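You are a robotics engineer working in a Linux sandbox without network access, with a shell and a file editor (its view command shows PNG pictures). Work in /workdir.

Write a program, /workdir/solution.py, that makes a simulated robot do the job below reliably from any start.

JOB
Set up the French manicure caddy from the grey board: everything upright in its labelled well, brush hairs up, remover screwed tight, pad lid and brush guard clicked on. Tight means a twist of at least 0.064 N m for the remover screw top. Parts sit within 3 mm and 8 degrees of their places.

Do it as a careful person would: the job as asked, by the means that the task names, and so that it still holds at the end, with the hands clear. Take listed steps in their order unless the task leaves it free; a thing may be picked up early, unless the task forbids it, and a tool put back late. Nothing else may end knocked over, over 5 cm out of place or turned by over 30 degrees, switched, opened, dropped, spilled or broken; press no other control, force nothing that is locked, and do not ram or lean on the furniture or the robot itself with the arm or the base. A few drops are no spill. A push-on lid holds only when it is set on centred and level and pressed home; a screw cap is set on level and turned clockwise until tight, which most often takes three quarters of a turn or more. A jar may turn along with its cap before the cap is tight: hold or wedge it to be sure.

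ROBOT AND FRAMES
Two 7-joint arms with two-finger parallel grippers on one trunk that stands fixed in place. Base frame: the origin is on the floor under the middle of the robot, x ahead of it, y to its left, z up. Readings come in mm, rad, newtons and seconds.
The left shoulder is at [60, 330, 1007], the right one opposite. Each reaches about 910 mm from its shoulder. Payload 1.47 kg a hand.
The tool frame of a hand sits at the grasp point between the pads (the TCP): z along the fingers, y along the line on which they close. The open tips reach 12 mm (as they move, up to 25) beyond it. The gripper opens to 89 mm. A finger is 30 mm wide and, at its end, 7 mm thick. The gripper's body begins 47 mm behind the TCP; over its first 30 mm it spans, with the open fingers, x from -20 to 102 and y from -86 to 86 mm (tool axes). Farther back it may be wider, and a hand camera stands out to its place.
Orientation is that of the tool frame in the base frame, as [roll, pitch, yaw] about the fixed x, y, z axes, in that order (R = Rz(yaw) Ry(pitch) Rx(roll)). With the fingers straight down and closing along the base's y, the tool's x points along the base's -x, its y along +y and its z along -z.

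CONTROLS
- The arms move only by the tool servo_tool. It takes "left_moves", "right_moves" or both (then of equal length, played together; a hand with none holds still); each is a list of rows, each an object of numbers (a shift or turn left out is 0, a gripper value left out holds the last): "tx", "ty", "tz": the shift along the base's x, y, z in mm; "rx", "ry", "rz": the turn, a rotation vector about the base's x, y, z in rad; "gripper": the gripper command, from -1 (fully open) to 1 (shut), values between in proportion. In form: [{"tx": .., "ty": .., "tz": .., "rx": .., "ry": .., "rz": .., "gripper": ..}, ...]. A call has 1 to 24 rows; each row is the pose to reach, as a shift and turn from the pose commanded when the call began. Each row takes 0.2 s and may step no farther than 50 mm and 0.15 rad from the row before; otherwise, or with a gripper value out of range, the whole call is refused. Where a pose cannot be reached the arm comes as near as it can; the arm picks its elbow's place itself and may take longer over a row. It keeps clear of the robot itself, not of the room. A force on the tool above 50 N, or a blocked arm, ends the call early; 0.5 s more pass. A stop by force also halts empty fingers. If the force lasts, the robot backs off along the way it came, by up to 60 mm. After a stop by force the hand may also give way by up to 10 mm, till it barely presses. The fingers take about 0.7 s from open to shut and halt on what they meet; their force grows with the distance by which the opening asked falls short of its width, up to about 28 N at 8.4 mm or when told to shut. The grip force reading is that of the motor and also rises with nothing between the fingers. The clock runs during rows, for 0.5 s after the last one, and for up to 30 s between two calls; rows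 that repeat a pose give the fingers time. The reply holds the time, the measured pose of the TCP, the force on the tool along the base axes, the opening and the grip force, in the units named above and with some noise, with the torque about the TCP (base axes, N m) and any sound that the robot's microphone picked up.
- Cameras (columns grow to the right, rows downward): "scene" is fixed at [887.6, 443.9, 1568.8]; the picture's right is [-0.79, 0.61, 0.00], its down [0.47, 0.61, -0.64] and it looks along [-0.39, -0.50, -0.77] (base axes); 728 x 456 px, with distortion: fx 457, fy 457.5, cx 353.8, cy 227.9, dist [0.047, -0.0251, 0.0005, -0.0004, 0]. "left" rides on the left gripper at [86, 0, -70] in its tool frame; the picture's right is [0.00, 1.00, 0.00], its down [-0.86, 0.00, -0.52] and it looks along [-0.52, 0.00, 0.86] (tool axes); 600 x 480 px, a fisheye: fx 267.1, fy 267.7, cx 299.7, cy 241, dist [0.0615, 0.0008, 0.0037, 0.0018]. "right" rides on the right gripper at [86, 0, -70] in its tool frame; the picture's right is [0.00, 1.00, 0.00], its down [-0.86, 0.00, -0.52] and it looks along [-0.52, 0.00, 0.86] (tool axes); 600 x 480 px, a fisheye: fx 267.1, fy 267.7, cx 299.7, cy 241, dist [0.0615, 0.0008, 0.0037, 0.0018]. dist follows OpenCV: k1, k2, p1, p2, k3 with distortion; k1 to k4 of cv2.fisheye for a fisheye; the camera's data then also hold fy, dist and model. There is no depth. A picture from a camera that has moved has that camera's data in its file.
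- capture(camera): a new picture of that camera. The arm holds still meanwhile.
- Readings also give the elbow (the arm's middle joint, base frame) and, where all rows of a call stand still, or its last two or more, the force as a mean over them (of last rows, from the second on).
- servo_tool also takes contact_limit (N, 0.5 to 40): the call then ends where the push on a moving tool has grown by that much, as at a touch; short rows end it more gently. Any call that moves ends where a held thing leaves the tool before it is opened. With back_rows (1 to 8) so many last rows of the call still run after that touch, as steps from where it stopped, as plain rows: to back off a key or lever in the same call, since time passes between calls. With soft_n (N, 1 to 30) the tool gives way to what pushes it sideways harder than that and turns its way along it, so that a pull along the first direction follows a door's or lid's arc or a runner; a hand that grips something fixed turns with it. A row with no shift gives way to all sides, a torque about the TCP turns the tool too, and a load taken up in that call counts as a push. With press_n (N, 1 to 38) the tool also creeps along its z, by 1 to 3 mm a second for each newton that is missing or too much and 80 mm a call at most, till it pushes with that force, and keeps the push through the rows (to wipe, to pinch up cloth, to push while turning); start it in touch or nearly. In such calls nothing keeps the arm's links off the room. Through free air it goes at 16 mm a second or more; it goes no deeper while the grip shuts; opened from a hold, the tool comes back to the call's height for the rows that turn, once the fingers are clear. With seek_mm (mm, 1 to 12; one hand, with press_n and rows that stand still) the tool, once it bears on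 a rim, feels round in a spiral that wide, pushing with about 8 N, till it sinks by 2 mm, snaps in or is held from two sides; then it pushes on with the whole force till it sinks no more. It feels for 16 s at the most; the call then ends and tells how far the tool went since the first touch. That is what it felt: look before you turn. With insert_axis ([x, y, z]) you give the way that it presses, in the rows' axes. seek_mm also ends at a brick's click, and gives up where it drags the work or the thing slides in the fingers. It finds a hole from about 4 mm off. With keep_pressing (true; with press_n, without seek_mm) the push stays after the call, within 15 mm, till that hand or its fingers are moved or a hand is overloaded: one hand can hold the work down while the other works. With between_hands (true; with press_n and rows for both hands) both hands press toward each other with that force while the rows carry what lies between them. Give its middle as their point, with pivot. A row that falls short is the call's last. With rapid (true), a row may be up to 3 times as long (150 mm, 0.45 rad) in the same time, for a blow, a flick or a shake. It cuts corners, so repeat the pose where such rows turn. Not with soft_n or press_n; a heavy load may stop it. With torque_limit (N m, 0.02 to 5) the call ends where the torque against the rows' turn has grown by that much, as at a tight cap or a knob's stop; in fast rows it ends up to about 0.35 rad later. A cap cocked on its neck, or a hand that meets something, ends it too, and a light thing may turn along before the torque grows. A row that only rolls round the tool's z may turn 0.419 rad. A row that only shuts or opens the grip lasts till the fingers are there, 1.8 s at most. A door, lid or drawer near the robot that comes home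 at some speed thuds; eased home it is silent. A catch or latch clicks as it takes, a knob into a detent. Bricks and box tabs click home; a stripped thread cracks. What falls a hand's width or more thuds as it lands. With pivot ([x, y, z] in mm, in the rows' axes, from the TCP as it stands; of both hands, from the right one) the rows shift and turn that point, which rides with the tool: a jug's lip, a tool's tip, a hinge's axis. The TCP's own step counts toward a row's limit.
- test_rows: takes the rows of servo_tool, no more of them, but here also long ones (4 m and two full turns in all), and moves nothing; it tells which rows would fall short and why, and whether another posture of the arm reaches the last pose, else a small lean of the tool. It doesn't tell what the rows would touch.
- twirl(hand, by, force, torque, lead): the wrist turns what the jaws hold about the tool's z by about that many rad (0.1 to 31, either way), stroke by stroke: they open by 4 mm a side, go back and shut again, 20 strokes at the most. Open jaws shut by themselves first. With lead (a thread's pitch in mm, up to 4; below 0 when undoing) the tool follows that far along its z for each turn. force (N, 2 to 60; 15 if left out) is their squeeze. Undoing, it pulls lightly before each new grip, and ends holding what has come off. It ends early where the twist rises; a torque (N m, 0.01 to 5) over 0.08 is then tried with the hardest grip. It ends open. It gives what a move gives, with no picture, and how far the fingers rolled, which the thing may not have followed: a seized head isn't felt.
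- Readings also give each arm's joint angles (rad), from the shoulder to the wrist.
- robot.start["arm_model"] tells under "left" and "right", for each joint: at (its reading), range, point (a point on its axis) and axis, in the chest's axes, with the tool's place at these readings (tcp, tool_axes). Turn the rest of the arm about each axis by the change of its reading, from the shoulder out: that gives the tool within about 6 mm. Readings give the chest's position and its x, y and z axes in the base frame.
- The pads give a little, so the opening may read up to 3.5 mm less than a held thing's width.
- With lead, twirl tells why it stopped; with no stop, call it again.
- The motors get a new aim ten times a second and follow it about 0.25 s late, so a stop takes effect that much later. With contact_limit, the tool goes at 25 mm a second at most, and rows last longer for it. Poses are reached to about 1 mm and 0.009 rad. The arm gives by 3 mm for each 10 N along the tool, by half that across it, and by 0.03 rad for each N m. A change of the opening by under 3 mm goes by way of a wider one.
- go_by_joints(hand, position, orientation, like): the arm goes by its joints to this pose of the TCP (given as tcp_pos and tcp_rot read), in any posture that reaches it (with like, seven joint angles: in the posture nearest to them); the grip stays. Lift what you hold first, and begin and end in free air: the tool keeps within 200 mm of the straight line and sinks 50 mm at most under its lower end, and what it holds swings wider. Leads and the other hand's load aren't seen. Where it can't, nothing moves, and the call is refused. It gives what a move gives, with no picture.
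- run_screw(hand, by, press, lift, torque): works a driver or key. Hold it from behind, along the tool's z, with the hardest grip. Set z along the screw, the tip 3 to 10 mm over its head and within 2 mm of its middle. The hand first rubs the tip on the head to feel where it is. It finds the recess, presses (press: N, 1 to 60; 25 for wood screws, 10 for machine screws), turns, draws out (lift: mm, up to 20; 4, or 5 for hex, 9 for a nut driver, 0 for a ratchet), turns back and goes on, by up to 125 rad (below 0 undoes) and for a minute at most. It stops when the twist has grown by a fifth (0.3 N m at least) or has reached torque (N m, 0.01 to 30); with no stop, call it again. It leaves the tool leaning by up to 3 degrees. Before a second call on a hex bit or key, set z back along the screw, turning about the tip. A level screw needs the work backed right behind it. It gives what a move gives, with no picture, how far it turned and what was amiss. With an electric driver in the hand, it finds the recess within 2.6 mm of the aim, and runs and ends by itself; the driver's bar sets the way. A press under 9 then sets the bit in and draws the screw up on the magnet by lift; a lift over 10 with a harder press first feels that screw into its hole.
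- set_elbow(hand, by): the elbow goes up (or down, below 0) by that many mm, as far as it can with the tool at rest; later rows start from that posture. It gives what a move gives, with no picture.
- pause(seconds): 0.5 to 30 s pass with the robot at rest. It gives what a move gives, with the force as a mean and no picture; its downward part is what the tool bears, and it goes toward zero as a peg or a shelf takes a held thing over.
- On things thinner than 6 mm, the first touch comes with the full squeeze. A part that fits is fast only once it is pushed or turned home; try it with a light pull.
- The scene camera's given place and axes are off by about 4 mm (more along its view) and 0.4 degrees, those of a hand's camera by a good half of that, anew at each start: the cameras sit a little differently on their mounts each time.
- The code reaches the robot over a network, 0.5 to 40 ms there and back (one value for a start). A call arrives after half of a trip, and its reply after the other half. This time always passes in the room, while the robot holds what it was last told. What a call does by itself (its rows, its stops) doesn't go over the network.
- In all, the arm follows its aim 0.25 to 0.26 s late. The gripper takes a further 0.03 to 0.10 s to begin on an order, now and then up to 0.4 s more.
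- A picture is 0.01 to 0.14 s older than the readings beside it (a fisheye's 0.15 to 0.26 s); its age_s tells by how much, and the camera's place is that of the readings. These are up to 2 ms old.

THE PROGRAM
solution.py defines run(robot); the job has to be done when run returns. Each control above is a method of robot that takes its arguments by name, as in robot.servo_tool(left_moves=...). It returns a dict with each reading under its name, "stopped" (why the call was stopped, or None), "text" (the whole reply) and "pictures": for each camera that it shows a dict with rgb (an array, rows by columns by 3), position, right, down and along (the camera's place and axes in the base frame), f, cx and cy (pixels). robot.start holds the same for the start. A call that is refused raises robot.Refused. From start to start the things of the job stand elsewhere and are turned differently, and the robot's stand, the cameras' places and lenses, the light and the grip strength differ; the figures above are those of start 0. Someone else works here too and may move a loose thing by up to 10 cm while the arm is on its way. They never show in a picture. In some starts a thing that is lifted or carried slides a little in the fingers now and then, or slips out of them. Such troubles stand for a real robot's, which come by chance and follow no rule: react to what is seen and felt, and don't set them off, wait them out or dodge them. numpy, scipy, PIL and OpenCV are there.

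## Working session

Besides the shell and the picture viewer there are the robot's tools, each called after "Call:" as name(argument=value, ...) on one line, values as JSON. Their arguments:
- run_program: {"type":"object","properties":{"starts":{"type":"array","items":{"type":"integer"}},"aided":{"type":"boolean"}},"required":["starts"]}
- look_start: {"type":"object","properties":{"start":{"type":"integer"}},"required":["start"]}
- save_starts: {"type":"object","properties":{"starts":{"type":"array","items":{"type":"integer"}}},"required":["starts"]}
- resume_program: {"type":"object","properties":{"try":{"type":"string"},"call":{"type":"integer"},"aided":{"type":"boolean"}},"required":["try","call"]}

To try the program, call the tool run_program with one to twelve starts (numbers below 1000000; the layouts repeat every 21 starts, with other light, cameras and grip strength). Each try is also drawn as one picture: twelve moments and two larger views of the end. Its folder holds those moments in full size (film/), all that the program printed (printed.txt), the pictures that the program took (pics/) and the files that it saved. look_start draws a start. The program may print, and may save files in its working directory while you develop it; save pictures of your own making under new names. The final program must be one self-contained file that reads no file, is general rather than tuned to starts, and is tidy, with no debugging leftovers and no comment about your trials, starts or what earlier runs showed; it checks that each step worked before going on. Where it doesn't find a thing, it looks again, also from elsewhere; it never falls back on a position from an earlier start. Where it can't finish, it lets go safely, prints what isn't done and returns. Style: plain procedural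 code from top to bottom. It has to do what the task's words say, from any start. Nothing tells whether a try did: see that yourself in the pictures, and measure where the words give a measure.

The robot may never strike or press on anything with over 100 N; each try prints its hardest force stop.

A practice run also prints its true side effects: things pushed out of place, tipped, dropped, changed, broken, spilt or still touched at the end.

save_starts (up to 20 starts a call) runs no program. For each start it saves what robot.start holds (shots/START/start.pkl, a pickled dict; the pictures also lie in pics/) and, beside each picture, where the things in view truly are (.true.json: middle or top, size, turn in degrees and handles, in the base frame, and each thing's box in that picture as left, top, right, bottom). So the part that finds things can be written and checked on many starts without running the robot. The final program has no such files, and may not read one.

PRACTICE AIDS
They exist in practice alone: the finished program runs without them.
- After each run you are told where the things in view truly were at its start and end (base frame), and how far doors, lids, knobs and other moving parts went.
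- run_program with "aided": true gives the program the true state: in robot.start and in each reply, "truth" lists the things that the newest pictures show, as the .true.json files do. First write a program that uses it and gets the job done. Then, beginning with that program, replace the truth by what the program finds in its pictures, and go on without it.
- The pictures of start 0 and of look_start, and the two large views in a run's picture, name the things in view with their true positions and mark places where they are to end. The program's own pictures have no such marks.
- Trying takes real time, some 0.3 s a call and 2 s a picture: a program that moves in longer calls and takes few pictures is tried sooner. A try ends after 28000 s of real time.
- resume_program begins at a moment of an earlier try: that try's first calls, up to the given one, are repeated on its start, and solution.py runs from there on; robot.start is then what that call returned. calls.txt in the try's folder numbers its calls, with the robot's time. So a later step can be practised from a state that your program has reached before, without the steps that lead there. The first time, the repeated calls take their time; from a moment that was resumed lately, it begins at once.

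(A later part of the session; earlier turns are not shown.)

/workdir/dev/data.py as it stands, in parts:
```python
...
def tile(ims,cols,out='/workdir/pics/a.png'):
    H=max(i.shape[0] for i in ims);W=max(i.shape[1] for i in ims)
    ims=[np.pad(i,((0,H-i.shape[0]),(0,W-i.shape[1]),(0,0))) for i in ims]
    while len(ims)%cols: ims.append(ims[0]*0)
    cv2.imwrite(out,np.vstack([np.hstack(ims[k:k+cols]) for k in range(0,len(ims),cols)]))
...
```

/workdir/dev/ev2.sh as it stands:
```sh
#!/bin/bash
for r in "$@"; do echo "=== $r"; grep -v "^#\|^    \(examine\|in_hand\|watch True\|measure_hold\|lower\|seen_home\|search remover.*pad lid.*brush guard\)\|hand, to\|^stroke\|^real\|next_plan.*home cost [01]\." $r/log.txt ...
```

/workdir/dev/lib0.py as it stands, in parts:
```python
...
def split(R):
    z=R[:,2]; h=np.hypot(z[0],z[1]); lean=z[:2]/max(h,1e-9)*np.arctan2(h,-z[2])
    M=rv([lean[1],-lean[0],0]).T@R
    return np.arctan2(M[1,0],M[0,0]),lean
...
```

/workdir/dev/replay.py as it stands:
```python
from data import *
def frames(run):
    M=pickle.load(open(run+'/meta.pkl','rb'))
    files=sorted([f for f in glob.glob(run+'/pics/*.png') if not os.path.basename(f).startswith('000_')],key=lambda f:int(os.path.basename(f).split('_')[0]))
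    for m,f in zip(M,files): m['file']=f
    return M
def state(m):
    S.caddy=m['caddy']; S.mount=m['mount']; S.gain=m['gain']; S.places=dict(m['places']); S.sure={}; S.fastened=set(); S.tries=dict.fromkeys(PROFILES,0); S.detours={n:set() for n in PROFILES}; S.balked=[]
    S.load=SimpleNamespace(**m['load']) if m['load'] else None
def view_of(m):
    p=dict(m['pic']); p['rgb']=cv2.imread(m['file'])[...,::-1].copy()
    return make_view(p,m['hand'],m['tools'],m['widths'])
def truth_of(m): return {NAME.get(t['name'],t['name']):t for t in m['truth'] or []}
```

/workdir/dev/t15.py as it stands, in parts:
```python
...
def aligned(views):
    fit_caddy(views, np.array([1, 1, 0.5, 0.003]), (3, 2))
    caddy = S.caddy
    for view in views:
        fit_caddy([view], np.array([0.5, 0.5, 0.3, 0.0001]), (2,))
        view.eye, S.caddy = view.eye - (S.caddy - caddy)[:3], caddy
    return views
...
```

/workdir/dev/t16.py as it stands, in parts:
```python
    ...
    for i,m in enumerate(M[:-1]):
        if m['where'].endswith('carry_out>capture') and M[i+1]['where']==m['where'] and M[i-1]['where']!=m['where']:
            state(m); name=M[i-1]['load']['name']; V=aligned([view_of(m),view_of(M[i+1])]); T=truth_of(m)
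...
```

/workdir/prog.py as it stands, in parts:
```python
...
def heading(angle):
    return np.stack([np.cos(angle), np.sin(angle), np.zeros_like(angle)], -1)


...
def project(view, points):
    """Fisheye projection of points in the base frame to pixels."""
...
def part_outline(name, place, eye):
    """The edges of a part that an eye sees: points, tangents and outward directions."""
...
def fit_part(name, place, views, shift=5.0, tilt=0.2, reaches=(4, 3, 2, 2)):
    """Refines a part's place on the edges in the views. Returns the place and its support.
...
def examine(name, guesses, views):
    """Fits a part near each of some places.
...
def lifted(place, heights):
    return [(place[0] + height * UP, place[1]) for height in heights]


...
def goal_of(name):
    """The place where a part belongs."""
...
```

Call:
run_program(starts=[74,75,76,77,78,79,80,81], aided=true)

```text
start 74: the program ran to its end; ended at 759 s after 525 calls; force stops 0; side effects: none; picture: runs/018_start74/film.png
truly, at the start (base frame, mm): new white polish middle [515.0, -23.0, 800.0], turned 28.0 degrees; new top coat middle [558.0, 213.0, 800.0], turned 177.0 degrees; new base coat middle [654.0, 269.0, 794.0], turned 106.0 degrees; new pink polish middle [580.0, 144.0, 800.0], turned -123.0 degrees; new remover middle [642.0, -344.0, 815.0], turned -10.0 degrees; dip cup middle [605.0, -284.0, 779.0], turned -14.0 degrees; pad tub middle [650.0, -428.0, 791.0], turned 124.0 degrees; filbert brush middle [519.0, 95.0, 781.0], turned 2.0 degrees; remover screw top middle [510.0, -127.0, 775.0], turned 25.0 degrees; pad tub lid middle [503.0, -389.0, 778.0], turned 125.0 degrees; brush guard middle [457.0, -136.0, 783.0], turned -133.0 degrees; grey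 work board middle [600.0, -100.0, 771.0], turned -90.0 degrees; caddy block middle [647.0, -100.0, 781.0], turned -90.0 degrees
truly, at the end (base frame, mm): new white polish middle [690.0, -134.0, 814.0], turned 17.0 degrees; new top coat middle [690.0, -198.0, 814.0], turned 137.0 degrees; new base coat middle [690.0, -2.0, 814.0], turned 169.0 degrees; new pink polish middle [689.0, -67.0, 814.0], turned -143.0 degrees; new remover middle [621.0, 0.0, 829.0], turned -28.0 degrees; dip cup middle [621.0, -67.0, 800.0], turned 86.0 degrees; pad tub middle [624.0, -193.0, 806.0], turned -157.0 degrees; filbert brush middle [621.0, -125.0, 848.0], turned 21.0 degrees; remover screw top middle [621.0, 0.0, 873.0], turned -38.0 degrees; pad tub lid middle [624.0, -193.0, 836.0], turned 176.0 degrees; brush guard middle [621.0, -125.0, 912.0], turned -139.0 degrees
truly, parts that move: clean-up brush bristles turns from -65 (shut) to 65 (open) degrees: 0 at the start, 0 to 0 on the way, 0 at the end; sanding bit turns from 0 (shut) to 360 (open) degrees: -0 at the start, -0 to -0 on the way, -0 at the end; electric nail file switch turns from -12 (shut) to 12 (open) degrees: -12 at the start, -12 to -12 on the way, -12 at the end
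The caddy is set up.
real 1337 cpu 76 robot 759 mem 333

start 75: the program ran to its end; ended at 726 s after 501 calls; force stops 0; side effects: none; picture: runs/018_start75/film.png
truly, at the start (base frame, mm): new white polish middle [662.0, 250.0, 800.0], turned 165.0 degrees; new top coat middle [674.0, 317.0, 800.0], turned 3.0 degrees; new base coat middle [587.0, 365.0, 794.0], turned 36.0 degrees; new pink polish middle [581.0, 242.0, 800.0], turned 5.0 degrees; new remover middle [611.0, -387.0, 809.0], turned -107.0 degrees; dip cup middle [473.0, -14.0, 777.0], turned -150.0 degrees; pad tub middle [571.0, -305.0, 792.0], turned -36.0 degrees; filbert brush middle [520.0, 195.0, 781.0], turned 2.0 degrees; remover screw top middle [627.0, 187.0, 775.0], turned 1.0 degrees; pad tub lid middle [520.0, 67.0, 778.0], turned -88.0 degrees; brush guard middle [459.0, 118.0, 783.0], turned -41.0 degrees; grey work board middle [600.0, 0.0, 771.0], turned -90.0 degrees; caddy block middle [647.0, 0.0, 781.0], turned -90.0 degrees
truly, at the end (base frame, mm): new white polish middle [691.0, -33.0, 814.0], turned 145.0 degrees; new top coat middle [690.0, -100.0, 814.0], turned -28.0 degrees; new base coat middle [691.0, 99.0, 814.0], turned 21.0 degrees; new pink polish middle [691.0, 32.0, 814.0], turned -15.0 degrees; new remover middle [622.0, 100.0, 829.0], turned -64.0 degrees; dip cup middle [620.0, 32.0, 800.0], turned 167.0 degrees; pad tub middle [623.0, -94.0, 806.0], turned -15.0 degrees; filbert brush middle [621.0, -25.0, 848.0], turned -3.0 degrees; remover screw top middle [622.0, 100.0, 873.0], turned -67.0 degrees; pad tub lid middle [623.0, -94.0, 836.0], turned -97.0 degrees; brush guard middle [621.0, -26.0, 912.0], turned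 -61.0 degrees
truly, parts that move: clean-up brush bristles turns from -65 (shut) to 65 (open) degrees: 0 at the start, 0 to 0 on the way, 0 at the end; right table drawer slides from 0 (shut) to 300 (open) mm: 0 at the start, 0 to 0 on the way, 0 at the end; sanding bit turns from 0 (shut) to 360 (open) degrees: -0 at the start, -0 to -0 on the way, -0 at the end; electric nail file switch turns from -12 (shut) to 12 (open) degrees: -12 at the start, -12 to -12 on the way, -12 at the end
The caddy is set up.
real 1271 cpu 62 robot 726 mem 331

start 76: the program ran to its end; ended at 902 s after 584 calls; force stops 0; side effects: none; picture: runs/018_start76/film.png
truly, at the start (base frame, mm): new white polish middle [631.0, 431.0, 775.0], turned -1.0 degrees; new top coat middle [548.0, 273.0, 800.0], turned 19.0 degrees; new base coat middle [443.0, -16.0, 800.0], turned -93.0 degrees; new pink polish middle [517.0, 444.0, 794.0], turned -165.0 degrees; new remover middle [439.0, -164.0, 815.0], turned 110.0 degrees; dip cup middle [424.0, 271.0, 777.0], turned -89.0 degrees; pad tub middle [586.0, -249.0, 792.0], turned -172.0 degrees; filbert brush middle [470.0, 245.0, 781.0], turned 2.0 degrees; remover screw top middle [439.0, 104.0, 775.0], turned 75.0 degrees; pad tub lid middle [457.0, -235.0, 778.0], turned -92.0 degrees; brush guard middle [577.0, -106.0, 789.0], turned -176.0 degrees; grey work board middle [550.0, 50.0, 771.0], turned -90.0 degrees; caddy block middle [597.0, 50.0, 781.0], turned -90.0 degrees; practice nail with the gold peg middle [745.0, 187.0, 784.0], turned -85.0 degrees; practice nail with the black peg middle [745.0, 231.0, 784.0], turned -85.0 degrees; practice nail with the white peg middle [745.0, 275.0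, 784.0], turned -90.0 degrees
truly, at the end (base frame, mm): new white polish middle [640.0, 17.0, 814.0], turned -92.0 degrees; new top coat middle [641.0, -49.0, 814.0], turned -1.0 degrees; new base coat middle [641.0, 148.0, 814.0], turned -73.0 degrees; new pink polish middle [640.0, 82.0, 814.0], turned 172.0 degrees; new remover middle [572.0, 150.0, 829.0], turned 89.0 degrees; dip cup middle [572.0, 82.0, 800.0], turned -57.0 degrees; pad tub middle [573.0, -42.0, 806.0], turned -155.0 degrees; filbert brush middle [571.0, 25.0, 848.0], turned -23.0 degrees; remover screw top middle [572.0, 150.0, 873.0], turned 33.0 degrees; pad tub lid middle [573.0, -42.0, 836.0], turned -61.0 degrees; brush guard middle [571.0, 25.0, 912.0], turned 133.0 degrees
truly, parts that move: right table drawer slides from 0 (shut) to 300 (open) mm: 0 at the start, 0 to 0 on the way, 0 at the end; clean-up brush bristles turns from -65 (shut) to 65 (open) degrees: 0 at the start, 0 to 0 on the way, 0 at the end; sanding bit turns from 0 (shut) to 360 (open) degrees: -0 at the start, -0 to -0 on the way, -0 at the end; electric nail file switch turns from -12 (shut) to 12 (open) degrees: -12 at the start, -12 to -12 on the way, -12 at the end
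The caddy is set up.
real 1588 cpu 78 robot 902 mem 330

start 77: the program ran to its end; ended at 748 s after 499 calls; force stops 0; side effects: none; picture: runs/018_start77/film.png
truly, at the start (base frame, mm): new white polish middle [696.0, 225.0, 800.0], turned -17.0 degrees; new top coat middle [540.0, 309.0, 794.0], turned 14.0 degrees; new base coat middle [566.0, 210.0, 800.0], turned -116.0 degrees; new pink polish middle [640.0, 318.0, 794.0], turned -80.0 degrees; new remover middle [514.0, -347.0, 815.0], turned 39.0 degrees; dip cup middle [472.0, -191.0, 776.0], turned -33.0 degrees; pad tub middle [634.0, -258.0, 792.0], turned -123.0 degrees; filbert brush middle [520.0, 145.0, 781.0], turned 2.0 degrees; remover screw top middle [490.0, -28.0, 775.0], turned -137.0 degrees; pad tub lid middle [540.0, -240.0, 778.0], turned -90.0 degrees; brush guard middle [542.0, -13.0, 789.0], turned 26.0 degrees; grey work board middle [600.0, -50.0, 771.0], turned -90.0 degrees; caddy block middle [647.0, -50.0, 781.0], turned -90.0 degrees
truly, at the end (base frame, mm): new white polish middle [690.0, -83.0, 814.0], turned -37.0 degrees; new top coat middle [690.0, -150.0, 814.0], turned -26.0 degrees; new base coat middle [690.0, 49.0, 814.0], turned -126.0 degrees; new pink polish middle [691.0, -17.0, 814.0], turned -109.0 degrees; new remover middle [622.0, 51.0, 829.0], turned 36.0 degrees; dip cup middle [621.0, -17.0, 800.0], turned 15.0 degrees; pad tub middle [622.0, -143.0, 806.0], turned -99.0 degrees; filbert brush middle [622.0, -76.0, 849.0], turned -28.0 degrees; remover screw top middle [622.0, 51.0, 873.0], turned -169.0 degrees; pad tub lid middle [622.0, -143.0, 836.0], turned -59.0 degrees; brush guard middle [622.0, -75.0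, 912.0], turned 41.0 degrees
truly, parts that move: clean-up brush bristles turns from -65 (shut) to 65 (open) degrees: 0 at the start, 0 to 0 on the way, 0 at the end; right table drawer slides from 0 (shut) to 300 (open) mm: 0 at the start, 0 to 0 on the way, 0 at the end; sanding bit turns from 0 (shut) to 360 (open) degrees: -0 at the start, -0 to -0 on the way, -0 at the end; electric nail file switch turns from -12 (shut) to 12 (open) degrees: -12 at the start, -12 to -12 on the way, -12 at the end; left table drawer slides from 0 (shut) to 300 (open) mm: 0 at the start, 0 to 0 on the way, 0 at the end
The caddy is set up.
real 1348 cpu 68 robot 748 mem 328

start 78: the program ran to its end; ended at 693 s after 483 calls; force stops 0; side effects: none; picture: runs/018_start78/film.png
truly, at the start (base frame, mm): new white polish middle [629.0, 409.0, 794.0], turned -153.0 degrees; new top coat middle [572.0, 251.0, 800.0], turned 10.0 degrees; new base coat middle [569.0, 411.0, 794.0], turned 159.0 degrees; new pink polish middle [632.0, 293.0, 800.0], turned -6.0 degrees; new remover middle [608.0, -226.0, 815.0], turned -50.0 degrees; dip cup middle [452.0, 140.0, 779.0], turned 2.0 degrees; pad tub middle [599.0, -354.0, 786.0], turned -91.0 degrees; filbert brush middle [470.0, 245.0, 781.0], turned 2.0 degrees; remover screw top middle [493.0, -50.0, 775.0], turned -45.0 degrees; pad tub lid middle [466.0, -132.0, 778.0], turned 147.0 degrees; brush guard middle [542.0, -134.0, 789.0], turned 7.0 degrees; grey work board middle [550.0, 50.0, 771.0], turned -90.0 degrees; caddy block middle [597.0, 50.0, 781.0], turned -90.0 degrees; practice nail with the gold peg middle [745.0, 187.0, 784.0], turned -85.0 degrees; practice nail with the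 black peg middle [745.0, 231.0, 784.0], turned -85.0 degrees; emery board middle [702.0, -380.0, 766.0], turned -89.0 degrees
truly, at the end (base frame, mm): new white polish middle [640.0, 17.0, 814.0], turned 166.0 degrees; new top coat middle [640.0, -49.0, 814.0], turned -11.0 degrees; new base coat middle [641.0, 149.0, 814.0], turned 129.0 degrees; new pink polish middle [640.0, 83.0, 814.0], turned -26.0 degrees; new remover middle [571.0, 150.0, 829.0], turned -43.0 degrees; dip cup middle [571.0, 83.0, 800.0], turned 4.0 degrees; pad tub middle [573.0, -44.0, 806.0], turned -64.0 degrees; filbert brush middle [571.0, 24.0, 848.0], turned -14.0 degrees; remover screw top middle [571.0, 150.0, 873.0], turned -80.0 degrees; pad tub lid middle [573.0, -44.0, 836.0], turned 158.0 degrees; brush guard middle [571.0, 24.0, 912.0], turned 8.0 degrees
truly, parts that move: right table drawer slides from 0 (shut) to 300 (open) mm: 0 at the start, 0 to 0 on the way, 0 at the end; clean-up brush bristles turns from -65 (shut) to 65 (open) degrees: 0 at the start, 0 to 0 on the way, 0 at the end; sanding bit turns from 0 (shut) to 360 (open) degrees: -0 at the start, -0 to -0 on the way, -0 at the end; electric nail file switch turns from -12 (shut) to 12 (open) degrees: -12 at the start, -12 to -12 on the way, -12 at the end
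The caddy is set up.
real 1213 cpu 62 robot 693 mem 330

start 79: the program ran to its end; ended at 727 s after 501 calls; force stops 0; side effects: none; picture: runs/018_start79/film.png
truly, at the start (base frame, mm): new white polish middle [449.0, 434.0, 794.0], turned -23.0 degrees; new top coat middle [480.0, 232.0, 800.0], turned 136.0 degrees; new base coat middle [545.0, 435.0, 774.0], turned 173.0 degrees; new pink polish middle [467.0, 303.0, 800.0], turned -46.0 degrees; new remover middle [459.0, -157.0, 815.0], turned 75.0 degrees; dip cup middle [366.0, 221.0, 773.0], turned -104.0 degrees; pad tub middle [558.0, -329.0, 786.0], turned 176.0 degrees; filbert brush middle [419.0, 245.0, 781.0], turned 2.0 degrees; remover screw top middle [398.0, -70.0, 775.0], turned 54.0 degrees; pad tub lid middle [412.0, -333.0, 772.0], turned 103.0 degrees; brush guard middle [359.0, -133.0, 783.0], turned 4.0 degrees; caddy block middle [547.0, 50.0, 781.0], turned -90.0 degrees; grey work board middle [500.0, 50.0, 771.0], turned -90.0 degrees; practice nail with the gold peg middle [695.0, 187.0, 784.0], turned -85.0 degrees; practice nail with the black peg middle [695.0, 231.0, 784.0], turned -85.0 degrees; practice nail with the white peg middle [695.0, 275.0, 784.0], turned -90.0 degrees
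truly, at the end (base frame, mm): new white polish middle [590.0, 16.0, 814.0], turned -66.0 degrees; new top coat middle [590.0, -50.0, 814.0], turned 106.0 degrees; new base coat middle [591.0, 149.0, 814.0], turned 87.0 degrees; new pink polish middle [591.0, 83.0, 814.0], turned -66.0 degrees; new remover middle [522.0, 151.0, 829.0], turned 91.0 degrees; dip cup middle [522.0, 82.0, 800.0], turned -133.0 degrees; pad tub middle [524.0, -43.0, 806.0], turned -154.0 degrees; filbert brush middle [522.0, 24.0, 849.0], turned -11.0 degrees; remover screw top middle [522.0, 151.0, 873.0], turned 78.0 degrees; pad tub lid middle [524.0, -43.0, 836.0], turned 143.0 degrees; brush guard middle [524.0, 24.0, 912.0], turned 39.0 degrees; emery board middle [652.0, -380.0, 766.0], turned -89.0 degrees; emery board middle [677.0, -383.0, 766.0], turned -91.0 degrees; sanding bit middle [675.0, 505.0, 771.0], turned to -0.0 degrees (shut 0.0, open 360.0); practice nail with the green peg middle [695.0, 363.0, 784.0], turned -97.0 degrees
truly, parts that move: left table drawer slides from 0 (shut) to 300 (open) mm: 0 at the start, 0 to 0 on the way, 0 at the end; right table drawer slides from 0 (shut) to 300 (open) mm: 0 at the start, 0 to 0 on the way, 0 at the end; clean-up brush bristles turns from -65 (shut) to 65 (open) degrees: 0 at the start, 0 to 0 on the way, 0 at the end; sanding bit turns from 0 (shut) to 360 (open) degrees: -0 at the start, -0 to -0 on the way, -0 at the end; electric nail file switch turns from -12 (shut) to 12 (open) degrees: -12 at the start, -12 to -12 on the way, -12 at the end
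The caddy is set up.
real 1271 cpu 69 robot 727 mem 308

start 80: the program ran to its end; ended at 730 s after 516 calls; force stops 0; side effects: none; picture: runs/018_start80/film.png
truly, at the start (base frame, mm): new white polish middle [671.0, 270.0, 800.0], turned 129.0 degrees; new top coat middle [532.0, -66.0, 800.0], turned 8.0 degrees; new base coat middle [533.0, 434.0, 794.0], turned 92.0 degrees; new pink polish middle [524.0, 93.0, 800.0], turned -97.0 degrees; new remover middle [687.0, -215.0, 815.0], turned 178.0 degrees; dip cup middle [466.0, -98.0, 773.0], turned -8.0 degrees; pad tub middle [602.0, -316.0, 786.0], turned -33.0 degrees; filbert brush middle [520.0, 245.0, 781.0], turned 2.0 degrees; remover screw top middle [498.0, 38.0, 775.0], turned -88.0 degrees; pad tub lid middle [540.0, -140.0, 778.0], turned -90.0 degrees; brush guard middle [529.0, -337.0, 783.0], turned -147.0 degrees; grey work board middle [600.0, 50.0, 771.0], turned -90.0 degrees; caddy block middle [647.0, 50.0, 781.0], turned -90.0 degrees
truly, at the end (base frame, mm): new white polish middle [691.0, 17.0, 814.0], turned 108.0 degrees; new top coat middle [691.0, -50.0, 814.0], turned -2.0 degrees; new base coat middle [691.0, 148.0, 814.0], turned 63.0 degrees; new pink polish middle [690.0, 82.0, 814.0], turned -86.0 degrees; new remover middle [621.0, 150.0, 829.0], turned -161.0 degrees; dip cup middle [621.0, 83.0, 800.0], turned -16.0 degrees; pad tub middle [624.0, -43.0, 806.0], turned -3.0 degrees; filbert brush middle [621.0, 24.0, 848.0], turned -34.0 degrees; remover screw top middle [621.0, 150.0, 873.0], turned -137.0 degrees; pad tub lid middle [624.0, -43.0, 836.0], turned -70.0 degrees; brush guard middle [621.0, 24.0, 912.0],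 turned -120.0 degrees
truly, parts that move: clean-up brush bristles turns from -65 (shut) to 65 (open) degrees: 0 at the start, 0 to 0 on the way, 0 at the end; sanding bit turns from 0 (shut) to 360 (open) degrees: -0 at the start, -0 to -0 on the way, -0 at the end; electric nail file switch turns from -12 (shut) to 12 (open) degrees: -12 at the start, -12 to -12 on the way, -12 at the end
The caddy is set up.
real 1289 cpu 70 robot 730 mem 328

start 81: the program ran to its end; ended at 697 s after 486 calls; force stops 0; side effects: none; picture: runs/018_start81/film.png
truly, at the start (base frame, mm): new white polish middle [571.0, 86.0, 800.0], turned 84.0 degrees; new top coat middle [462.0, 279.0, 774.0], turned -1.0 degrees; new base coat middle [509.0, 127.0, 800.0], turned 20.0 degrees; new pink polish middle [365.0, 63.0, 794.0], turned -50.0 degrees; new remover middle [439.0, -381.0, 815.0], turned -164.0 degrees; dip cup middle [519.0, 278.0, 773.0], turned -107.0 degrees; pad tub middle [422.0, -496.0, 786.0], turned -70.0 degrees; filbert brush middle [419.0, 95.0, 781.0], turned 2.0 degrees; remover screw top middle [388.0, -95.0, 775.0], turned 141.0 degrees; pad tub lid middle [418.0, -304.0, 778.0], turned -165.0 degrees; brush guard middle [414.0, -206.0, 789.0], turned -150.0 degrees; grey work board middle [500.0, -100.0, 771.0], turned -90.0 degrees; caddy block middle [547.0, -100.0, 781.0], turned -90.0 degrees; practice nail with the gold peg middle [695.0, 37.0, 784.0], turned -85.0 degrees; practice nail with the black peg middle [695.0, 81.0, 784.0], turned -85.0 degrees; practice nail with the white peg middle [695.0, 125.0, 784.0], turned -90.0 degrees
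truly, at the end (base frame, mm): new white polish middle [591.0, -133.0, 814.0], turned 64.0 degrees; new top coat middle [590.0, -200.0, 814.0], turned -46.0 degrees; new base coat middle [591.0, -1.0, 814.0], turned 10.0 degrees; new pink polish middle [590.0, -66.0, 814.0], turned -70.0 degrees; new remover middle [521.0, 1.0, 829.0], turned -121.0 degrees; dip cup middle [521.0, -67.0, 800.0], turned -148.0 degrees; pad tub middle [522.0, -193.0, 806.0], turned -30.0 degrees; filbert brush middle [522.0, -125.0, 849.0], turned 2.0 degrees; remover screw top middle [521.0, 1.0, 873.0], turned 155.0 degrees; pad tub lid middle [522.0, -193.0, 836.0], turned -125.0 degrees; brush guard middle [523.0, -124.0, 912.0], turned -142.0 degrees; electric nail file switch middle [675.0, 465.0, 785.0], turned to -12.0 degrees (shut -12.0, open 12.0); emery board middle [652.0, -530.0, 766.0], turned -89.0 degrees; electric nail file middle [675.0, 434.0, 771.0], turned -90.0 degrees; sanding bit middle [675.0, 355.0, 771.0], turned to -0.0 degrees (shut 0.0, open 360.0); grey work board middle [500.0, -100.0, 771.0], turned -90.0 degrees
truly, parts that move: left table drawer slides from 0 (shut) to 300 (open) mm: 0 at the start, 0 to 0 on the way, 0 at the end; electric nail file switch turns from -12 (shut) to 12 (open) degrees: -12 at the start, -12 to -12 on the way, -12 at the end; right table drawer slides from 0 (shut) to 300 (open) mm: 0 at the start, 0 to 0 on the way, 0 at the end; clean-up brush bristles turns from -65 (shut) to 65 (open) degrees: 0 at the start, 0 to 0 on the way, 0 at the end; sanding bit turns from 0 (shut) to 360 (open) degrees: -0 at the start, -0 to -0 on the way, -0 at the end
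The caddy is set up.
real 1247 cpu 67 robot 697 mem 312
```

```bash
cd /workdir && cat solution.py && bash dev/ev2.sh runs/018_start*; grep -h "^stroke" runs/018_start74/log.txt runs/018_start79/log.txt
```

```text
import sys; sys.path.insert(0,'/workdir/dev')
from wrap import run
=== runs/018_start74
the left arm was stopped: SLIP
search base coat 0.71 [656 198 781] [0.01 -1 0 ] TRUE #113 [656 198 781] tilt 90
 plan base coat left home cost 2.3 pitch 60 w35
 plan brush right home cost 2.6 pitch 60 w25
 plan None
   ... x1 last:  plan None
The caddy is set up.
=== runs/018_start75
 plan brush left home cost 2.6 pitch 80 w25
 plan None
   ... x1 last:  plan None
The caddy is set up.
=== runs/018_start76
 plan white polish left home cost 2.3 pitch 60 w35
 plan brush left home cost 2.6 pitch 60 w25
the brush did not go in
search brush 0.63 [471 240 781] [0.01 -1 -0.01] TRUE #389 [471 240 781] tilt 90
 plan brush left home cost 3.5 pitch 60 w25
 plan None
   ... x1 last:  plan None
The caddy is set up.
=== runs/018_start77
 plan brush left home cost 2.6 pitch 60 w25
 plan None
   ... x1 last:  plan None
The caddy is set up.
=== runs/018_start78
 plan brush left home cost 2.6 pitch 60 w25
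 plan None
   ... x1 last:  plan None
The caddy is set up.
=== runs/018_start79
 plan base coat left home cost 2.7 pitch 80 w35
 plan brush left home cost 2.8 pitch 60 w25
 plan None
   ... x1 last:  plan None
The caddy is set up.
=== runs/018_start80
the remover is not where it was put
search remover 1.00 [621 150 829] [0 0 1] TRUE #270 [622 149 829] tilt 0
 plan brush left home cost 2.6 pitch 60 w25
 plan None
   ... x1 last:  plan None
The caddy is set up.
=== runs/018_start81
 plan top coat left home cost 2.9 pitch 60 w35
 plan brush right home cost 2.8 pitch 60 w25
 plan None
   ... x1 last:  plan None
The caddy is set up.
stroke left 4.3 stopped False
stroke left 2.1 stopped False
stroke left -0.1 stopped False
stroke left -1.0 stopped True
stroke left 4.8 stopped False
stroke left 2.7 stopped False
stroke left 0.5 stopped False
stroke left -0.0 stopped True
```

View /workdir/runs/018_start79/film.png

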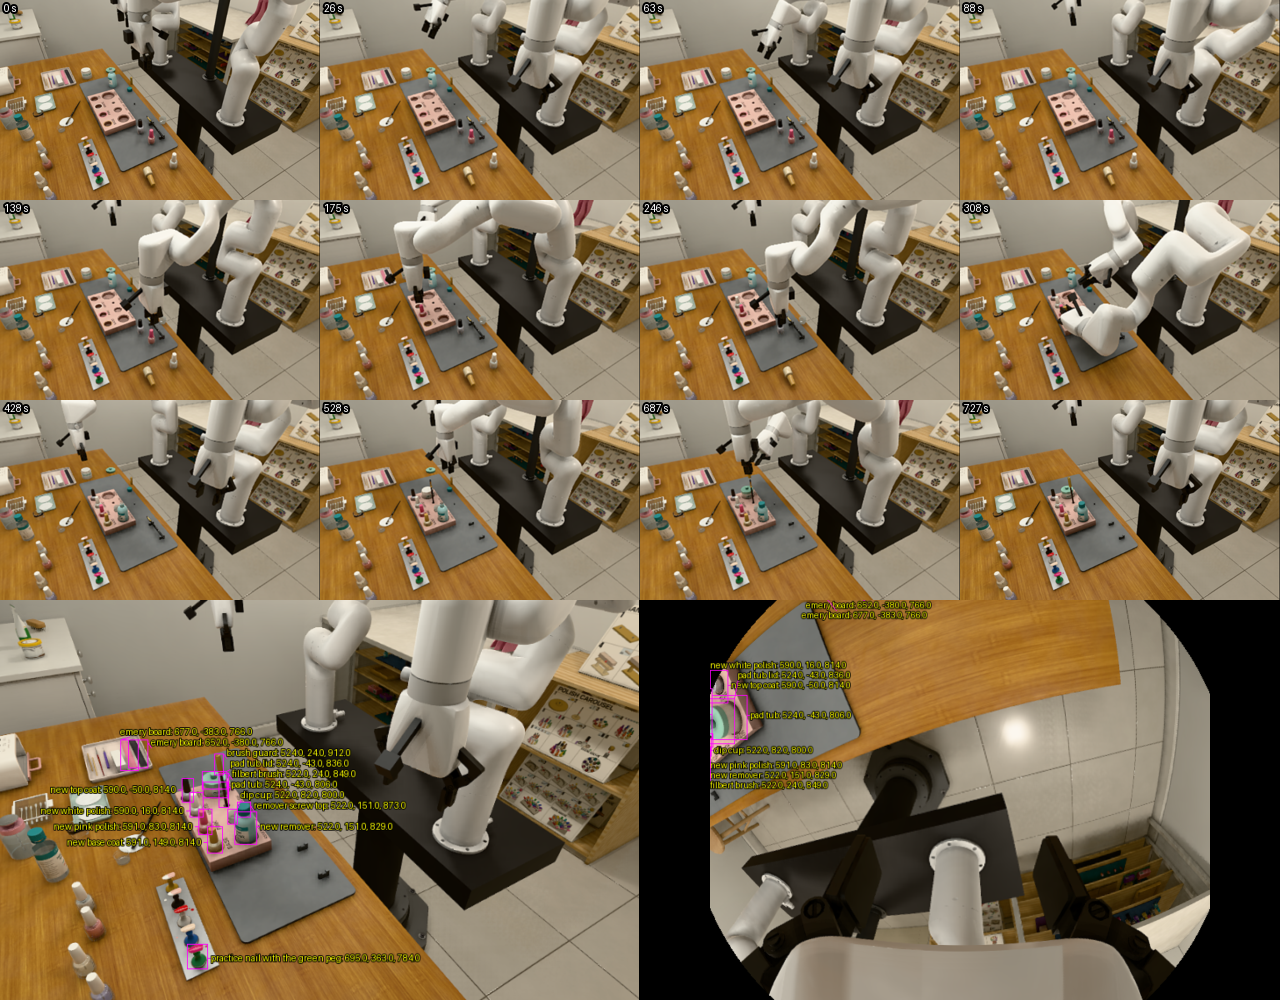

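```bash
cd /workdir && n=$(grep -n "the brush did not go in" runs/018_start76/log.txt | cut -d: -f1); sed -n "$((n-62)),$((n))p" runs/018_start76/log.txt | sed 's/ q \[.*//; s/carry_out>//; s/put_home>//' | cut -c1-190; echo; n=$(grep -n "the remover is not where" runs/018_start80/log.txt | cut -d: -f1); sed -n "$((n-12)),$((n))p" runs/018_start80/log.txt | sed 's/ q \[.*//; s/carry_out>//' | cut -c1-170
```

```text
    examine pad tub 0.67 moved [ 0.8  0.9 -0.3] tilt 0.7
    seen_home pad tub True
#317 t489 l park>travel n22 p[386.3, 321.7, 978.5] F[0.3, 0.1, 0.3] Mz-0.01 w19.8  
#318 t491 l park>travel n8 p[329.2, 420.1, 1031.9] F[-0.7, 0.3, -0.4] Mz0.00 w19.8  
#319 t494 r park>travel n13 p[331.9, -419.8, 1029.7] F[-0.6, 0.2, -0.6] Mz-0.01 w73.5  
    next_plan brush left home cost 2.6 pitch 60 w25 pick [469.71 236.92 797.59  -1.57  -0.     0.53] put [555.24  30.57 857.    -0.35   0.98  -0.36] cpu 49
brush: left hand, to its place
#322 t499 l pick_up>travel n10 p[470.6, 235.9, 920.1] F[0.1, -0.1, 0.0] Mz-0.02 w24.9  
#323 t500 l pick_up>look n1 p[470.7, 235.9, 920.0] F[0.3, 0.1, 0.0] Mz-0.02 w24.9  
#324 capture left pick_up>look>capture
    examine brush 0.89 moved [-0.6 -0.1 -1. ] tilt 0.8
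    examine screw top 1.02 moved [-0.1 -0.1  0.1] tilt 0.8
#325 t502 l pick_up>travel n9 p[469.6, 237.9, 917.3] F[0.3, 0.1, 0.4] Mz-0.02 w24.9  
#326 t503 l pick_up>look n1 p[469.7, 237.8, 917.4] F[-1.1, -0.6, -0.9] Mz-0.02 w24.9  
#327 capture left pick_up>look>capture
    examine brush 0.87 moved [-0.3 -0.1 -1.1] tilt 0.5
    examine brush 0.88 moved [-0.4 -0.2 -0.9] tilt 0.7
#328 t505 l pick_up>move n4 p[470.7, 237.2, 844.7] F[-0.6, -0.3, 0.6] Mz0.00 w24.9  
#329 t507 l pick_up>creep>move n7 p[468.3, 236.0, 819.3] F[0.0, 0.0, -0.3] Mz-0.01 w24.9 {'contact_limit': 5} 
#330 t508 l pick_up>creep>move n6 p[468.5, 237.3, 797.9] F[0.2, -0.4, 1.0] Mz0.03 w24.9 {'contact_limit': 5} 
#331 t510 l pick_up>set_opening n1 p[468.7, 237.3, 798.0] F[0.7, 0.3, -0.5] Mz-0.09 w7.3  
    in_hand [-64.4   -0.    57.33] [ 0.87 -0.   -0.5 ]
#332 t511 l carry_over>move n3 p[468.7, 237.6, 809.4] F[0.7, 0.1, -0.1] Mz-0.02 w7.3  
#333 t516 l carry_over>travel n22 p[554.2, 33.4, 904.5] F[-0.5, -1.4, 0.0] Mz-0.01 w7.3  
#335 t521 r carry_over>watch>travel n22 p[482.0, -164.8, 931.8] F[-0.3, 0.1, 0.1] Mz0.00 w19.7  
#336 t523 r carry_over>watch>travel n5 p[517.6, -104.8, 934.4] F[0.5, -0.1, -0.8] Mz0.02 w19.7  
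#337 t524 r carry_over>watch>move n5 p[517.8, -106.0, 851.2] F[-0.4, -1.1, -0.1] Mz0.00 w19.7  
    watch True [ 518.13 -105.27  851.29    2.09    0.87    0.5 ]
#338 t526 l fit_in>move n1 p[555.9, 33.2, 897.8] F[-0.7, 0.5, -0.4] Mz0.01 w7.3 {'contact_limit': 5} 
#339 t527 l fit_in n1 p[555.8, 33.1, 897.8] F[0.0, 0.1, -0.4] Mz0.00 w7.3  
#340 capture left fit_in>measure_hold>joint_views>capture
#341 capture right fit_in>measure_hold>joint_views>capture
    examine brush 0.88 moved [-0.1  1.8  0. ] tilt 0.8
    measure_hold ['left', 'right'] [-64.74  -1.61  56.68] [ 0.87  0.01 -0.5 ] caddy [597.15  50.04 796.55  -0.  ]
#342 t528 l fit_in>lower>creep>move n2 p[554.9, 30.6, 890.6] F[-0.4, 0.0, 0.1] Mz-0.01 w7.3 {'contact_limit': 5} 
#343 t529 l fit_in>lower>creep>move n2 p[554.8, 29.2, 884.8] F[-0.1, 0.1, -0.7] Mz0.00 w7.3 {'contact_limit': 5} 
#344 t530 l fit_in>lower>creep>move n8 p[555.6, 28.7, 880.6] F[-0.2, 0.2, 1.6] Mz-0.02 w7.3 {'contact_limit': 5} stopped in row 3 (left hand): TOUCH
    lower off [ 0.43 -1.88 23.67]
#345 t532 l fit_in>move n3 p[556.1, 31.5, 897.1] F[0.5, 0.4, 0.9] Mz-0.02 w7.3 {'contact_limit': 5} 
#346 t532 l fit_in n1 p[556.1, 31.3, 897.2] F[0.2, 0.1, -0.4] Mz0.00 w7.3  
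#347 capture left fit_in>measure_hold>joint_views>capture
#348 capture right fit_in>measure_hold>joint_views>capture
    examine brush 0.78 moved [-0.7  1.2  2.9] tilt 0.8
    measure_hold ['left', 'right'] [-62.77  -2.45  54.31] [ 0.87  0.02 -0.49] caddy [596.92  50.01 796.62  -0.  ]
#349 t534 l fit_in>lower>creep>move n3 p[555.4, 30.3, 886.5] F[0.5, -0.5, -0.9] Mz-0.05 w7.3 {'contact_limit': 5} 
#350 t535 l fit_in>lower>creep>move n2 p[555.5, 30.3, 881.1] F[-0.9, 0.9, -0.4] Mz0.01 w7.3 {'contact_limit': 5} 
#351 t536 l fit_in>lower>creep>move n8 p[555.6, 29.7, 880.4] F[0.7, -0.1, 0.5] Mz-0.01 w7.3 {'contact_limit': 5} stopped in row 3 (left hand): TOUCH
    lower off [ 0.64 -0.22 26.43]
#352 t553 l fit_in n2 p[553.8, 26.9, 878.3] F[1.3, -0.1, 4.6] Mz0.04 w7.3 {'press_n': 5, 'seek_mm': 3, 'insert_axis': [0, 0, -1]} the left tool went since the first touch: [-1.5, -1.9, -2.1]
#353 t554 l fit_in>creep>move n7 p[552.8, 27.2, 877.6] F[0.0, 0.1, 1.1] Mz0.03 w7.3 {'contact_limit': 5} stopped in row 3 (left hand): TOUCH
#354 t556 l fit_in>move n3 p[552.4, 30.4, 894.4] F[0.5, -0.6, 0.8] Mz0.00 w7.3 {'contact_limit': 5} 
#355 t556 l fit_in n1 p[552.3, 30.3, 894.0] F[-0.5, -0.4, -0.4] Mz0.01 w7.3  
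#356 capture left fit_in>measure_hold>joint_views>capture
#357 capture right fit_in>measure_hold>joint_views>capture
    examine brush 0.76 moved [-0.7  1.1 -0.6] tilt 1.4
    measure_hold ['left', 'right'] [-63.78  -3.3   53.73] [ 0.88  0.03 -0.47] caddy [596.92  49.91 796.65  -0.  ]
#358 t558 l fit_in>lower>creep>move n2 p[554.1, 29.9, 886.5] F[0.3, 0.1, -0.6] Mz0.01 w7.3 {'contact_limit': 5} 
#359 t559 l fit_in>lower>creep>move n2 p[554.4, 31.3, 881.8] F[0.4, 0.2, 0.3] Mz-0.04 w7.3 {'contact_limit': 5} 
#360 t560 l fit_in>lower>creep>move n8 p[554.9, 30.4, 877.0] F[-0.6, 0.3, 1.2] Mz-0.01 w7.3 {'contact_limit': 5} stopped in row 4 (left hand): TOUCH
    lower off [ 0.79 -0.43 22.8 ]
#361 t578 l fit_in n2 p[553.6, 28.6, 875.6] F[2.5, 1.7, 4.2] Mz0.00 w7.3 {'press_n': 5, 'seek_mm': 3, 'insert_axis': [0, 0, -1]} the left tool went since the first touch: [-1.4, -1.3, -1.7]
#362 t579 l fit_in>creep>move n7 p[552.9, 27.8, 874.9] F[0.3, 0.8, -0.2] Mz-0.04 w7.3 {'contact_limit': 5} stopped in row 3 (left hand): TOUCH
the brush did not go in

#241 t356 r put_home>fit_in>lower>creep>move n2 p[618.1, 148.0, 880.5] F[-0.6, 0.7, -0.8] Mz0.06 w41.2 {'contact_limit': 5} 
#242 t357 r put_home>fit_in>lower>creep>move n2 p[618.7, 147.2, 874.7] F[1.1, 0.4, -0.6] Mz-0.01 w41.2 {'contact_limit': 5} 
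#243 t359 r put_home>fit_in>lower>creep>move n6 p[618.4, 147.1, 855.6] F[0.5, 0.6, 0.3] Mz0.04 w41.2 {'contact_limit': 5} stopped in row 6 (right hand): TOUCH
    lower off [ 0.57 -0.39  0.64]
#244 t360 r let_go>set_opening n1 p[617.5, 147.5, 855.6] F[0.6, 0.2, 0.1] Mz0.03 w59.8  
#245 t361 r let_go>move n3 p[618.0, 148.1, 875.5] F[0.7, -0.3, -0.7] Mz0.00 w59.8  
#246 t362 r let_go>move n2 p[616.2, 147.8, 909.9] F[0.1, 0.0, 0.3] Mz-0.03 w59.8  
#247 t363 r check_result n1 p[615.9, 148.2, 910.1] F[0.4, -0.6, 0.3] Mz-0.02 w59.8  
#248 capture right check_result>joint_views>capture
#249 capture left check_result>joint_views>capture
    examine remover 0.52 moved [-0.5  0.  -0.5] tilt 0.6
    seen_home remover False
the remover is not where it was put
```

```bash
cd /workdir && cat > dev/st.py <<'E'
import sys,re,collections,numpy as np
# merits by stage, and attempts per part
D=collections.defaultdict(list); A=collections.defaultdict(list)
for run in sys.argv[1:]:
    where='';cur=None;L=open(run+'/log.txt').read().split('\n')
    for i,l in enumerate(L):
        if l.startswith('#'): where=l
        m=re.match(r'    examine (.*?) (-?\d\.\d\d) moved',l)
        if m:
            k='check' if 'check_result' in where else 'inspect' if 'inspect' in where else 'hold' if 'measure_hold' in where else None
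            if 'pick_up' in where and m[1]==cur and not L[i+1].startswith('    examine') and 'pick_up>move' in L[i+1]: k='pick'
            if k: D[m[1],k].append(float(m[2]))
        m=re.match(r'(.*): \w+ hand, to its',l)
        if m: cur=m[1]; A[cur].append([run[-2:],0])
        if l.startswith('    lower off') and cur: A[cur][-1][1]+=1
for n in sorted({k[0] for k in D}):
    print('%-13s'%n,' | '.join('%s %.2f %.2f %.2f'%(k,*np.percentile(D[n,k],[0,15,50])) for k in('pick','hold','check','inspect') if D[n,k]),'retries',[tuple(a) for a in A[n] if a[1]>1])
E
python3 dev/st.py runs/018*; python3 dev/st.py runs/01[567]* | sed 's/ pick.*retries//'; for r in runs/01[68]*; do awk -v r=${r##*t} '/^brush: /{f=1} /^screw top: /{f=0} f&&/measure_hold \[/{h=$0; sub(/caddy.*/,"",h); sub(/ *measure_hold/,"",h)} f&&/lower off/{print r, h, $0}' $r/log.txt; done
```

```text
base coat     pick 0.90 0.94 0.95 | hold 0.70 0.70 0.79 | check 0.85 0.85 0.90 | inspect 0.83 0.87 0.90 retries []
brush         pick 0.81 0.86 0.90 | hold 0.69 0.73 0.79 | check 0.63 0.74 0.86 retries [('75', 2), ('76', 3)]
brush guard   pick 0.85 0.88 0.90 | hold 0.72 0.83 0.97 | check 0.87 0.88 0.93 | inspect 0.75 0.84 0.89 retries [('77', 2)]
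dip cup       pick 1.04 1.05 1.08 | hold 0.95 0.95 0.97 | check 0.85 0.90 0.97 | inspect 0.80 0.80 0.95 retries []
pad lid       pick 0.98 0.99 1.02 | hold 0.75 0.76 0.80 | check 0.79 0.81 0.88 | inspect 0.70 0.79 0.82 retries []
pad tub       pick 0.82 0.87 0.90 | hold 0.64 0.67 0.74 | check 0.63 0.67 0.71 retries []
pink polish   pick 0.89 0.93 0.97 | hold 0.65 0.70 0.82 | check 0.85 0.87 0.90 | inspect 0.90 0.90 0.94 retries []
remover       pick 0.85 0.91 0.94 | hold 0.52 0.57 0.69 | check 0.52 0.60 0.81 retries []
screw top     pick 0.89 0.93 0.97 | hold 0.88 0.92 0.98 | check 0.70 0.77 0.83 | inspect 0.67 0.83 0.86 retries []
top coat      pick 0.79 0.87 0.94 | hold 0.71 0.72 0.85 | check 0.70 0.81 0.90 | inspect 0.76 0.80 0.87 retries []
white polish  pick 0.97 0.98 1.03 | hold 0.60 0.71 0.82 | check 0.89 0.89 0.93 | inspect 0.79 0.86 0.92 retries []
base coat     []
brush         [('54', 2), ('59', 2), ('62', 2), ('70', 2), ('63', 2), ('66', 3), ('67', 2), ('68', 2)]
brush guard   [('52', 2)]
dip cup       []
pad lid       [('65', 2), ('66', 4), ('66', 2), ('68', 2), ('73', 3), ('73', 3), ('73', 3), ('73', 3), ('73', 3), ('73', 3), ('73', 3)]
pad tub       [('73', 2)]
pink polish   [('68', 2)]
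remover       [('66', 3), ('68', 2)]
screw top     [('68', 2), ('68', 3), ('68', 3), ('68', 3), ('68', 3), ('68', 3)]
top coat      [('72', 2), ('65', 2)]
white polish  [('58', 2)]
60  ['left', 'right'] [-65.92  -1.2   55.96] [ 0.87  0.01 -0.49]      lower off [ 1.01 -0.3  -0.01]
61  ['left', 'right'] [-64.91  -0.16  55.7 ] [ 0.87  0.   -0.49]      lower off [-0.48 -0.35  1.03]
62  ['left', 'right'] [-65.76  -0.8   58.67] [ 0.87  0.01 -0.49]      lower off [0.48 0.14 0.26]
64  ['left', 'right'] [-66.09  -1.49  56.91] [ 0.87  0.01 -0.5 ]      lower off [0.4  0.28 0.01]
69  ['left', 'right'] [-74.11  -1.21  30.26] [ 0.99  0.01 -0.15]      lower off [ 0.58 -0.12  0.63]
70  ['left', 'right'] [-66.03  -0.86  56.65] [ 0.87  0.   -0.49]      lower off [-0.13 -0.87 23.84]
70  ['left', 'right'] [-66.61  -1.44  55.78] [ 0.88  0.01 -0.48]      lower off [0.47 0.51 0.29]
71  ['left', 'right'] [-64.87  -0.12  56.44] [ 0.87  0.   -0.49]      lower off [ 0.43 -0.24  0.18]
72  ['left', 'right'] [-65.3   -1.17  56.85] [ 0.87  0.01 -0.5 ]      lower off [0.12 0.52 0.18]
74  ['right', 'left'] [-65.52   0.01  57.68] [ 0.87 -0.   -0.49]      lower off [1.11 0.01 0.69]
75  ['left', 'right'] [-74.13  -1.41  26.82] [ 0.99  0.02 -0.16]      lower off [ 0.84  0.18 23.39]
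75  ['left', 'right'] [-73.71  -1.84  26.73] [ 0.99  0.02 -0.16]      lower off [ 0.08  0.04 24.28]
76  ['left', 'right'] [-64.74  -1.61  56.68] [ 0.87  0.01 -0.5 ]      lower off [ 0.43 -1.88 23.67]
76  ['left', 'right'] [-62.77  -2.45  54.31] [ 0.87  0.02 -0.49]      lower off [ 0.64 -0.22 26.43]
76  ['left', 'right'] [-63.78  -3.3   53.73] [ 0.88  0.03 -0.47]      lower off [ 0.79 -0.43 22.8 ]
76  ['left', 'right'] [-64.49  -0.32  54.44] [ 0.87  0.   -0.48]      lower off [ 0.47 -0.73  0.27]
77  ['left', 'right'] [-65.01  -1.36  57.  ] [ 0.87  0.01 -0.5 ]      lower off [ 1.42 -0.2   0.75]
78  ['left', 'right'] [-64.13  -0.84  55.49] [ 0.87  0.01 -0.49]      lower off [0.81 0.06 0.59]
79  ['left', 'right'] [-65.42  -0.46  57.1 ] [ 0.87  0.   -0.49]      lower off [ 1.37 -0.37  0.1 ]
80  ['left', 'right'] [-65.9    0.26  56.2 ] [ 0.87 -0.   -0.49]      lower off [0.87 0.29 1.15]
81  ['right', 'left'] [-65.92   0.03  54.28] [ 0.87 -0.   -0.49]      lower off [0.95 1.02 1.  ]
```

```bash
cd /workdir && cat dev/t15.py | head -20; cat > dev/t27.py <<'E'
from replay import *
from t15 import aligned
ims=[]
for run in sys.argv[1:]:
    M=frames(run)
    for a,b in zip(M,M[1:]):
        if 'measure_hold' in a['where'] and b['n']==a['n']+1 and a['load']['name']=='brush':
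            state(a); V=aligned([view_of(a),view_of(b)]); pl,merit=examine('brush',lifted(S.places['brush'],(0,-5,5)),V)
            p2=fit_part('brush',pl,V,20.,.5,(3,2,2))[0]
            T=truth_of(a).get('brush') or truth_of(b)['brush']; g=goal_of('brush')[0]
            print(run[-2:],a['n'],'foot-well',(pl[0]-g),'loose',(p2[0]-g),'mid-true',pl[0]+pl[1]*76.5-T['centre'],'axis',pl[1]*57.3,'true tilt',T['tilt'])
            for v in V:
                u=project(v,pl[0]-8*UP); k=200/2/26; Mx=np.array([[k,0,100-k*u[0]],[0,k,100-k*u[1]]])
                im=cv2.warpAffine(v.image[...,::-1].copy(),Mx,(200,200),flags=cv2.INTER_CUBIC)
                P=np.vstack([part_outline('brush',pl,v.eye)[0],g+24*UP+4.5*heading(np.arange(12)*np.pi/6)])
                for q in (project(v,P)-u)*k+100: cv2.circle(im,(int(round(q[0])),int(round(q[1]))),1,(0,255,0),-1)
                cv2.putText(im,'%s %d %s'%(run[-2:],a['n'],v.hand[0]),(2,14),0,.5,(0,0,255),1); ims.append(im)
tile(ims,8)
E
OMP_NUM_THREADS=1 python3 dev/t27.py runs/018_start76 runs/018_start75 runs/016_start70 runs/018_start77 runs/018_start78 runs/018_start81 runs/018_start74
```

```text
from replay import *
def aligned(views):
    fit_caddy(views, np.array([1, 1, 0.5, 0.003]), (3, 2))
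    caddy = S.caddy
    for view in views:
        fit_caddy([view], np.array([0.5, 0.5, 0.3, 0.0001]), (2,))
        view.eye, S.caddy = view.eye - (S.caddy - caddy)[:3], caddy
    return views
if __name__=='__main__':
  for run in sys.argv[1:]:
    M=frames(run)
    for i,m in enumerate(M[:-1]):
        if 'measure_hold' in m['where'] and m['hand']==m['load']['hand']:
            state(m); n=S.load.name; T=truth_of(m)
            if n not in T: continue
            V=aligned([view_of(m)]+([view_of(M[i+1])] if M[i+1]['n']==m['n']+1 else []))
            foot,axis=S.places[n]; tz=T[n]['centre'][2]; bins=[unclaimed_bins(v,n) for v in V]
            o=[]; R=[]
            for slid in (0,5,10,15):
                pl,sup=fit_part(n,(foot-slid*UP,axis),V,np.array([4,4,6]),.12); mid=pl[0]+pl[1]*length(n)/2
76 340 foot-well [ 0.71  3.56 40.83] loose [ 0.76  3.58 40.83] mid-true [ 0.63 -0.16  0.87] axis [-0.16 -0.58 57.3 ] true tilt 1
76 347 foot-well [ 0.46  1.94 43.07] loose [-0.09  1.94 41.5 ] mid-true [-0.06  0.3   3.18] axis [ 0.44 -0.5  57.3 ] true tilt 2
76 356 foot-well [-4.24  1.29 39.23] loose [-4.7   1.29 39.57] mid-true [-0.29  0.99  0.34] axis [ 1.57 -0.95 57.27] true tilt 3
76 412 foot-well [-0.09  1.55 40.51] loose [-0.45  1.33 40.86] mid-true [-0.54 -0.32  1.63] axis [ 0.47 -0.58 57.3 ] true tilt 1
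75 332 foot-well [ 1.92  2.03 42.14] loose [ 1.76  2.04 42.64] mid-true [0.51 0.27 0.02] axis [ 0.41 -1.04 57.29] true tilt 1
75 339 foot-well [ 0.7   1.94 40.07] loose [ 0.66  1.8  40.15] mid-true [ 0.19 -0.08  0.87] axis [ 0.38 -0.53 57.3 ] true tilt 1
70 338 foot-well [ 0.15  1.66 40.55] loose [ 0.42  1.97 40.44] mid-true [-0.19 -0.02  0.12] axis [ 0.49 -0.51 57.3 ] true tilt 1
70 345 foot-well [-0.92 -0.48 40.08] loose [-0.86 -0.3  40.13] mid-true [ 0.07  0.23 -0.38] axis [ 0.69 -0.17 57.3 ] true tilt 2
77 329 foot-well [ 1.19  0.72 40.18] loose [ 2.4   1.14 39.94] mid-true [0.69 0.41 0.58] axis [-0.62 -0.85 57.29] true tilt 1
78 328 foot-well [-1.11  1.82 41.59] loose [-1.26  1.73 41.74] mid-true [1.5  0.07 0.14] axis [ 0.67 -0.59 57.29] true tilt 1
81 331 foot-well [-0.56  0.98 40.28] loose [-0.55  1.02 40.32] mid-true [ 0.21 -0.29  0.95] axis [ 0.57  0.05 57.3 ] true tilt 0
74 366 foot-well [ 0.83 -0.36 40.87] loose [ 0.94 -0.03 40.9 ] mid-true [-0.95  0.38  1.85] axis [ 0.3 -0.  57.3] true tilt 0
```

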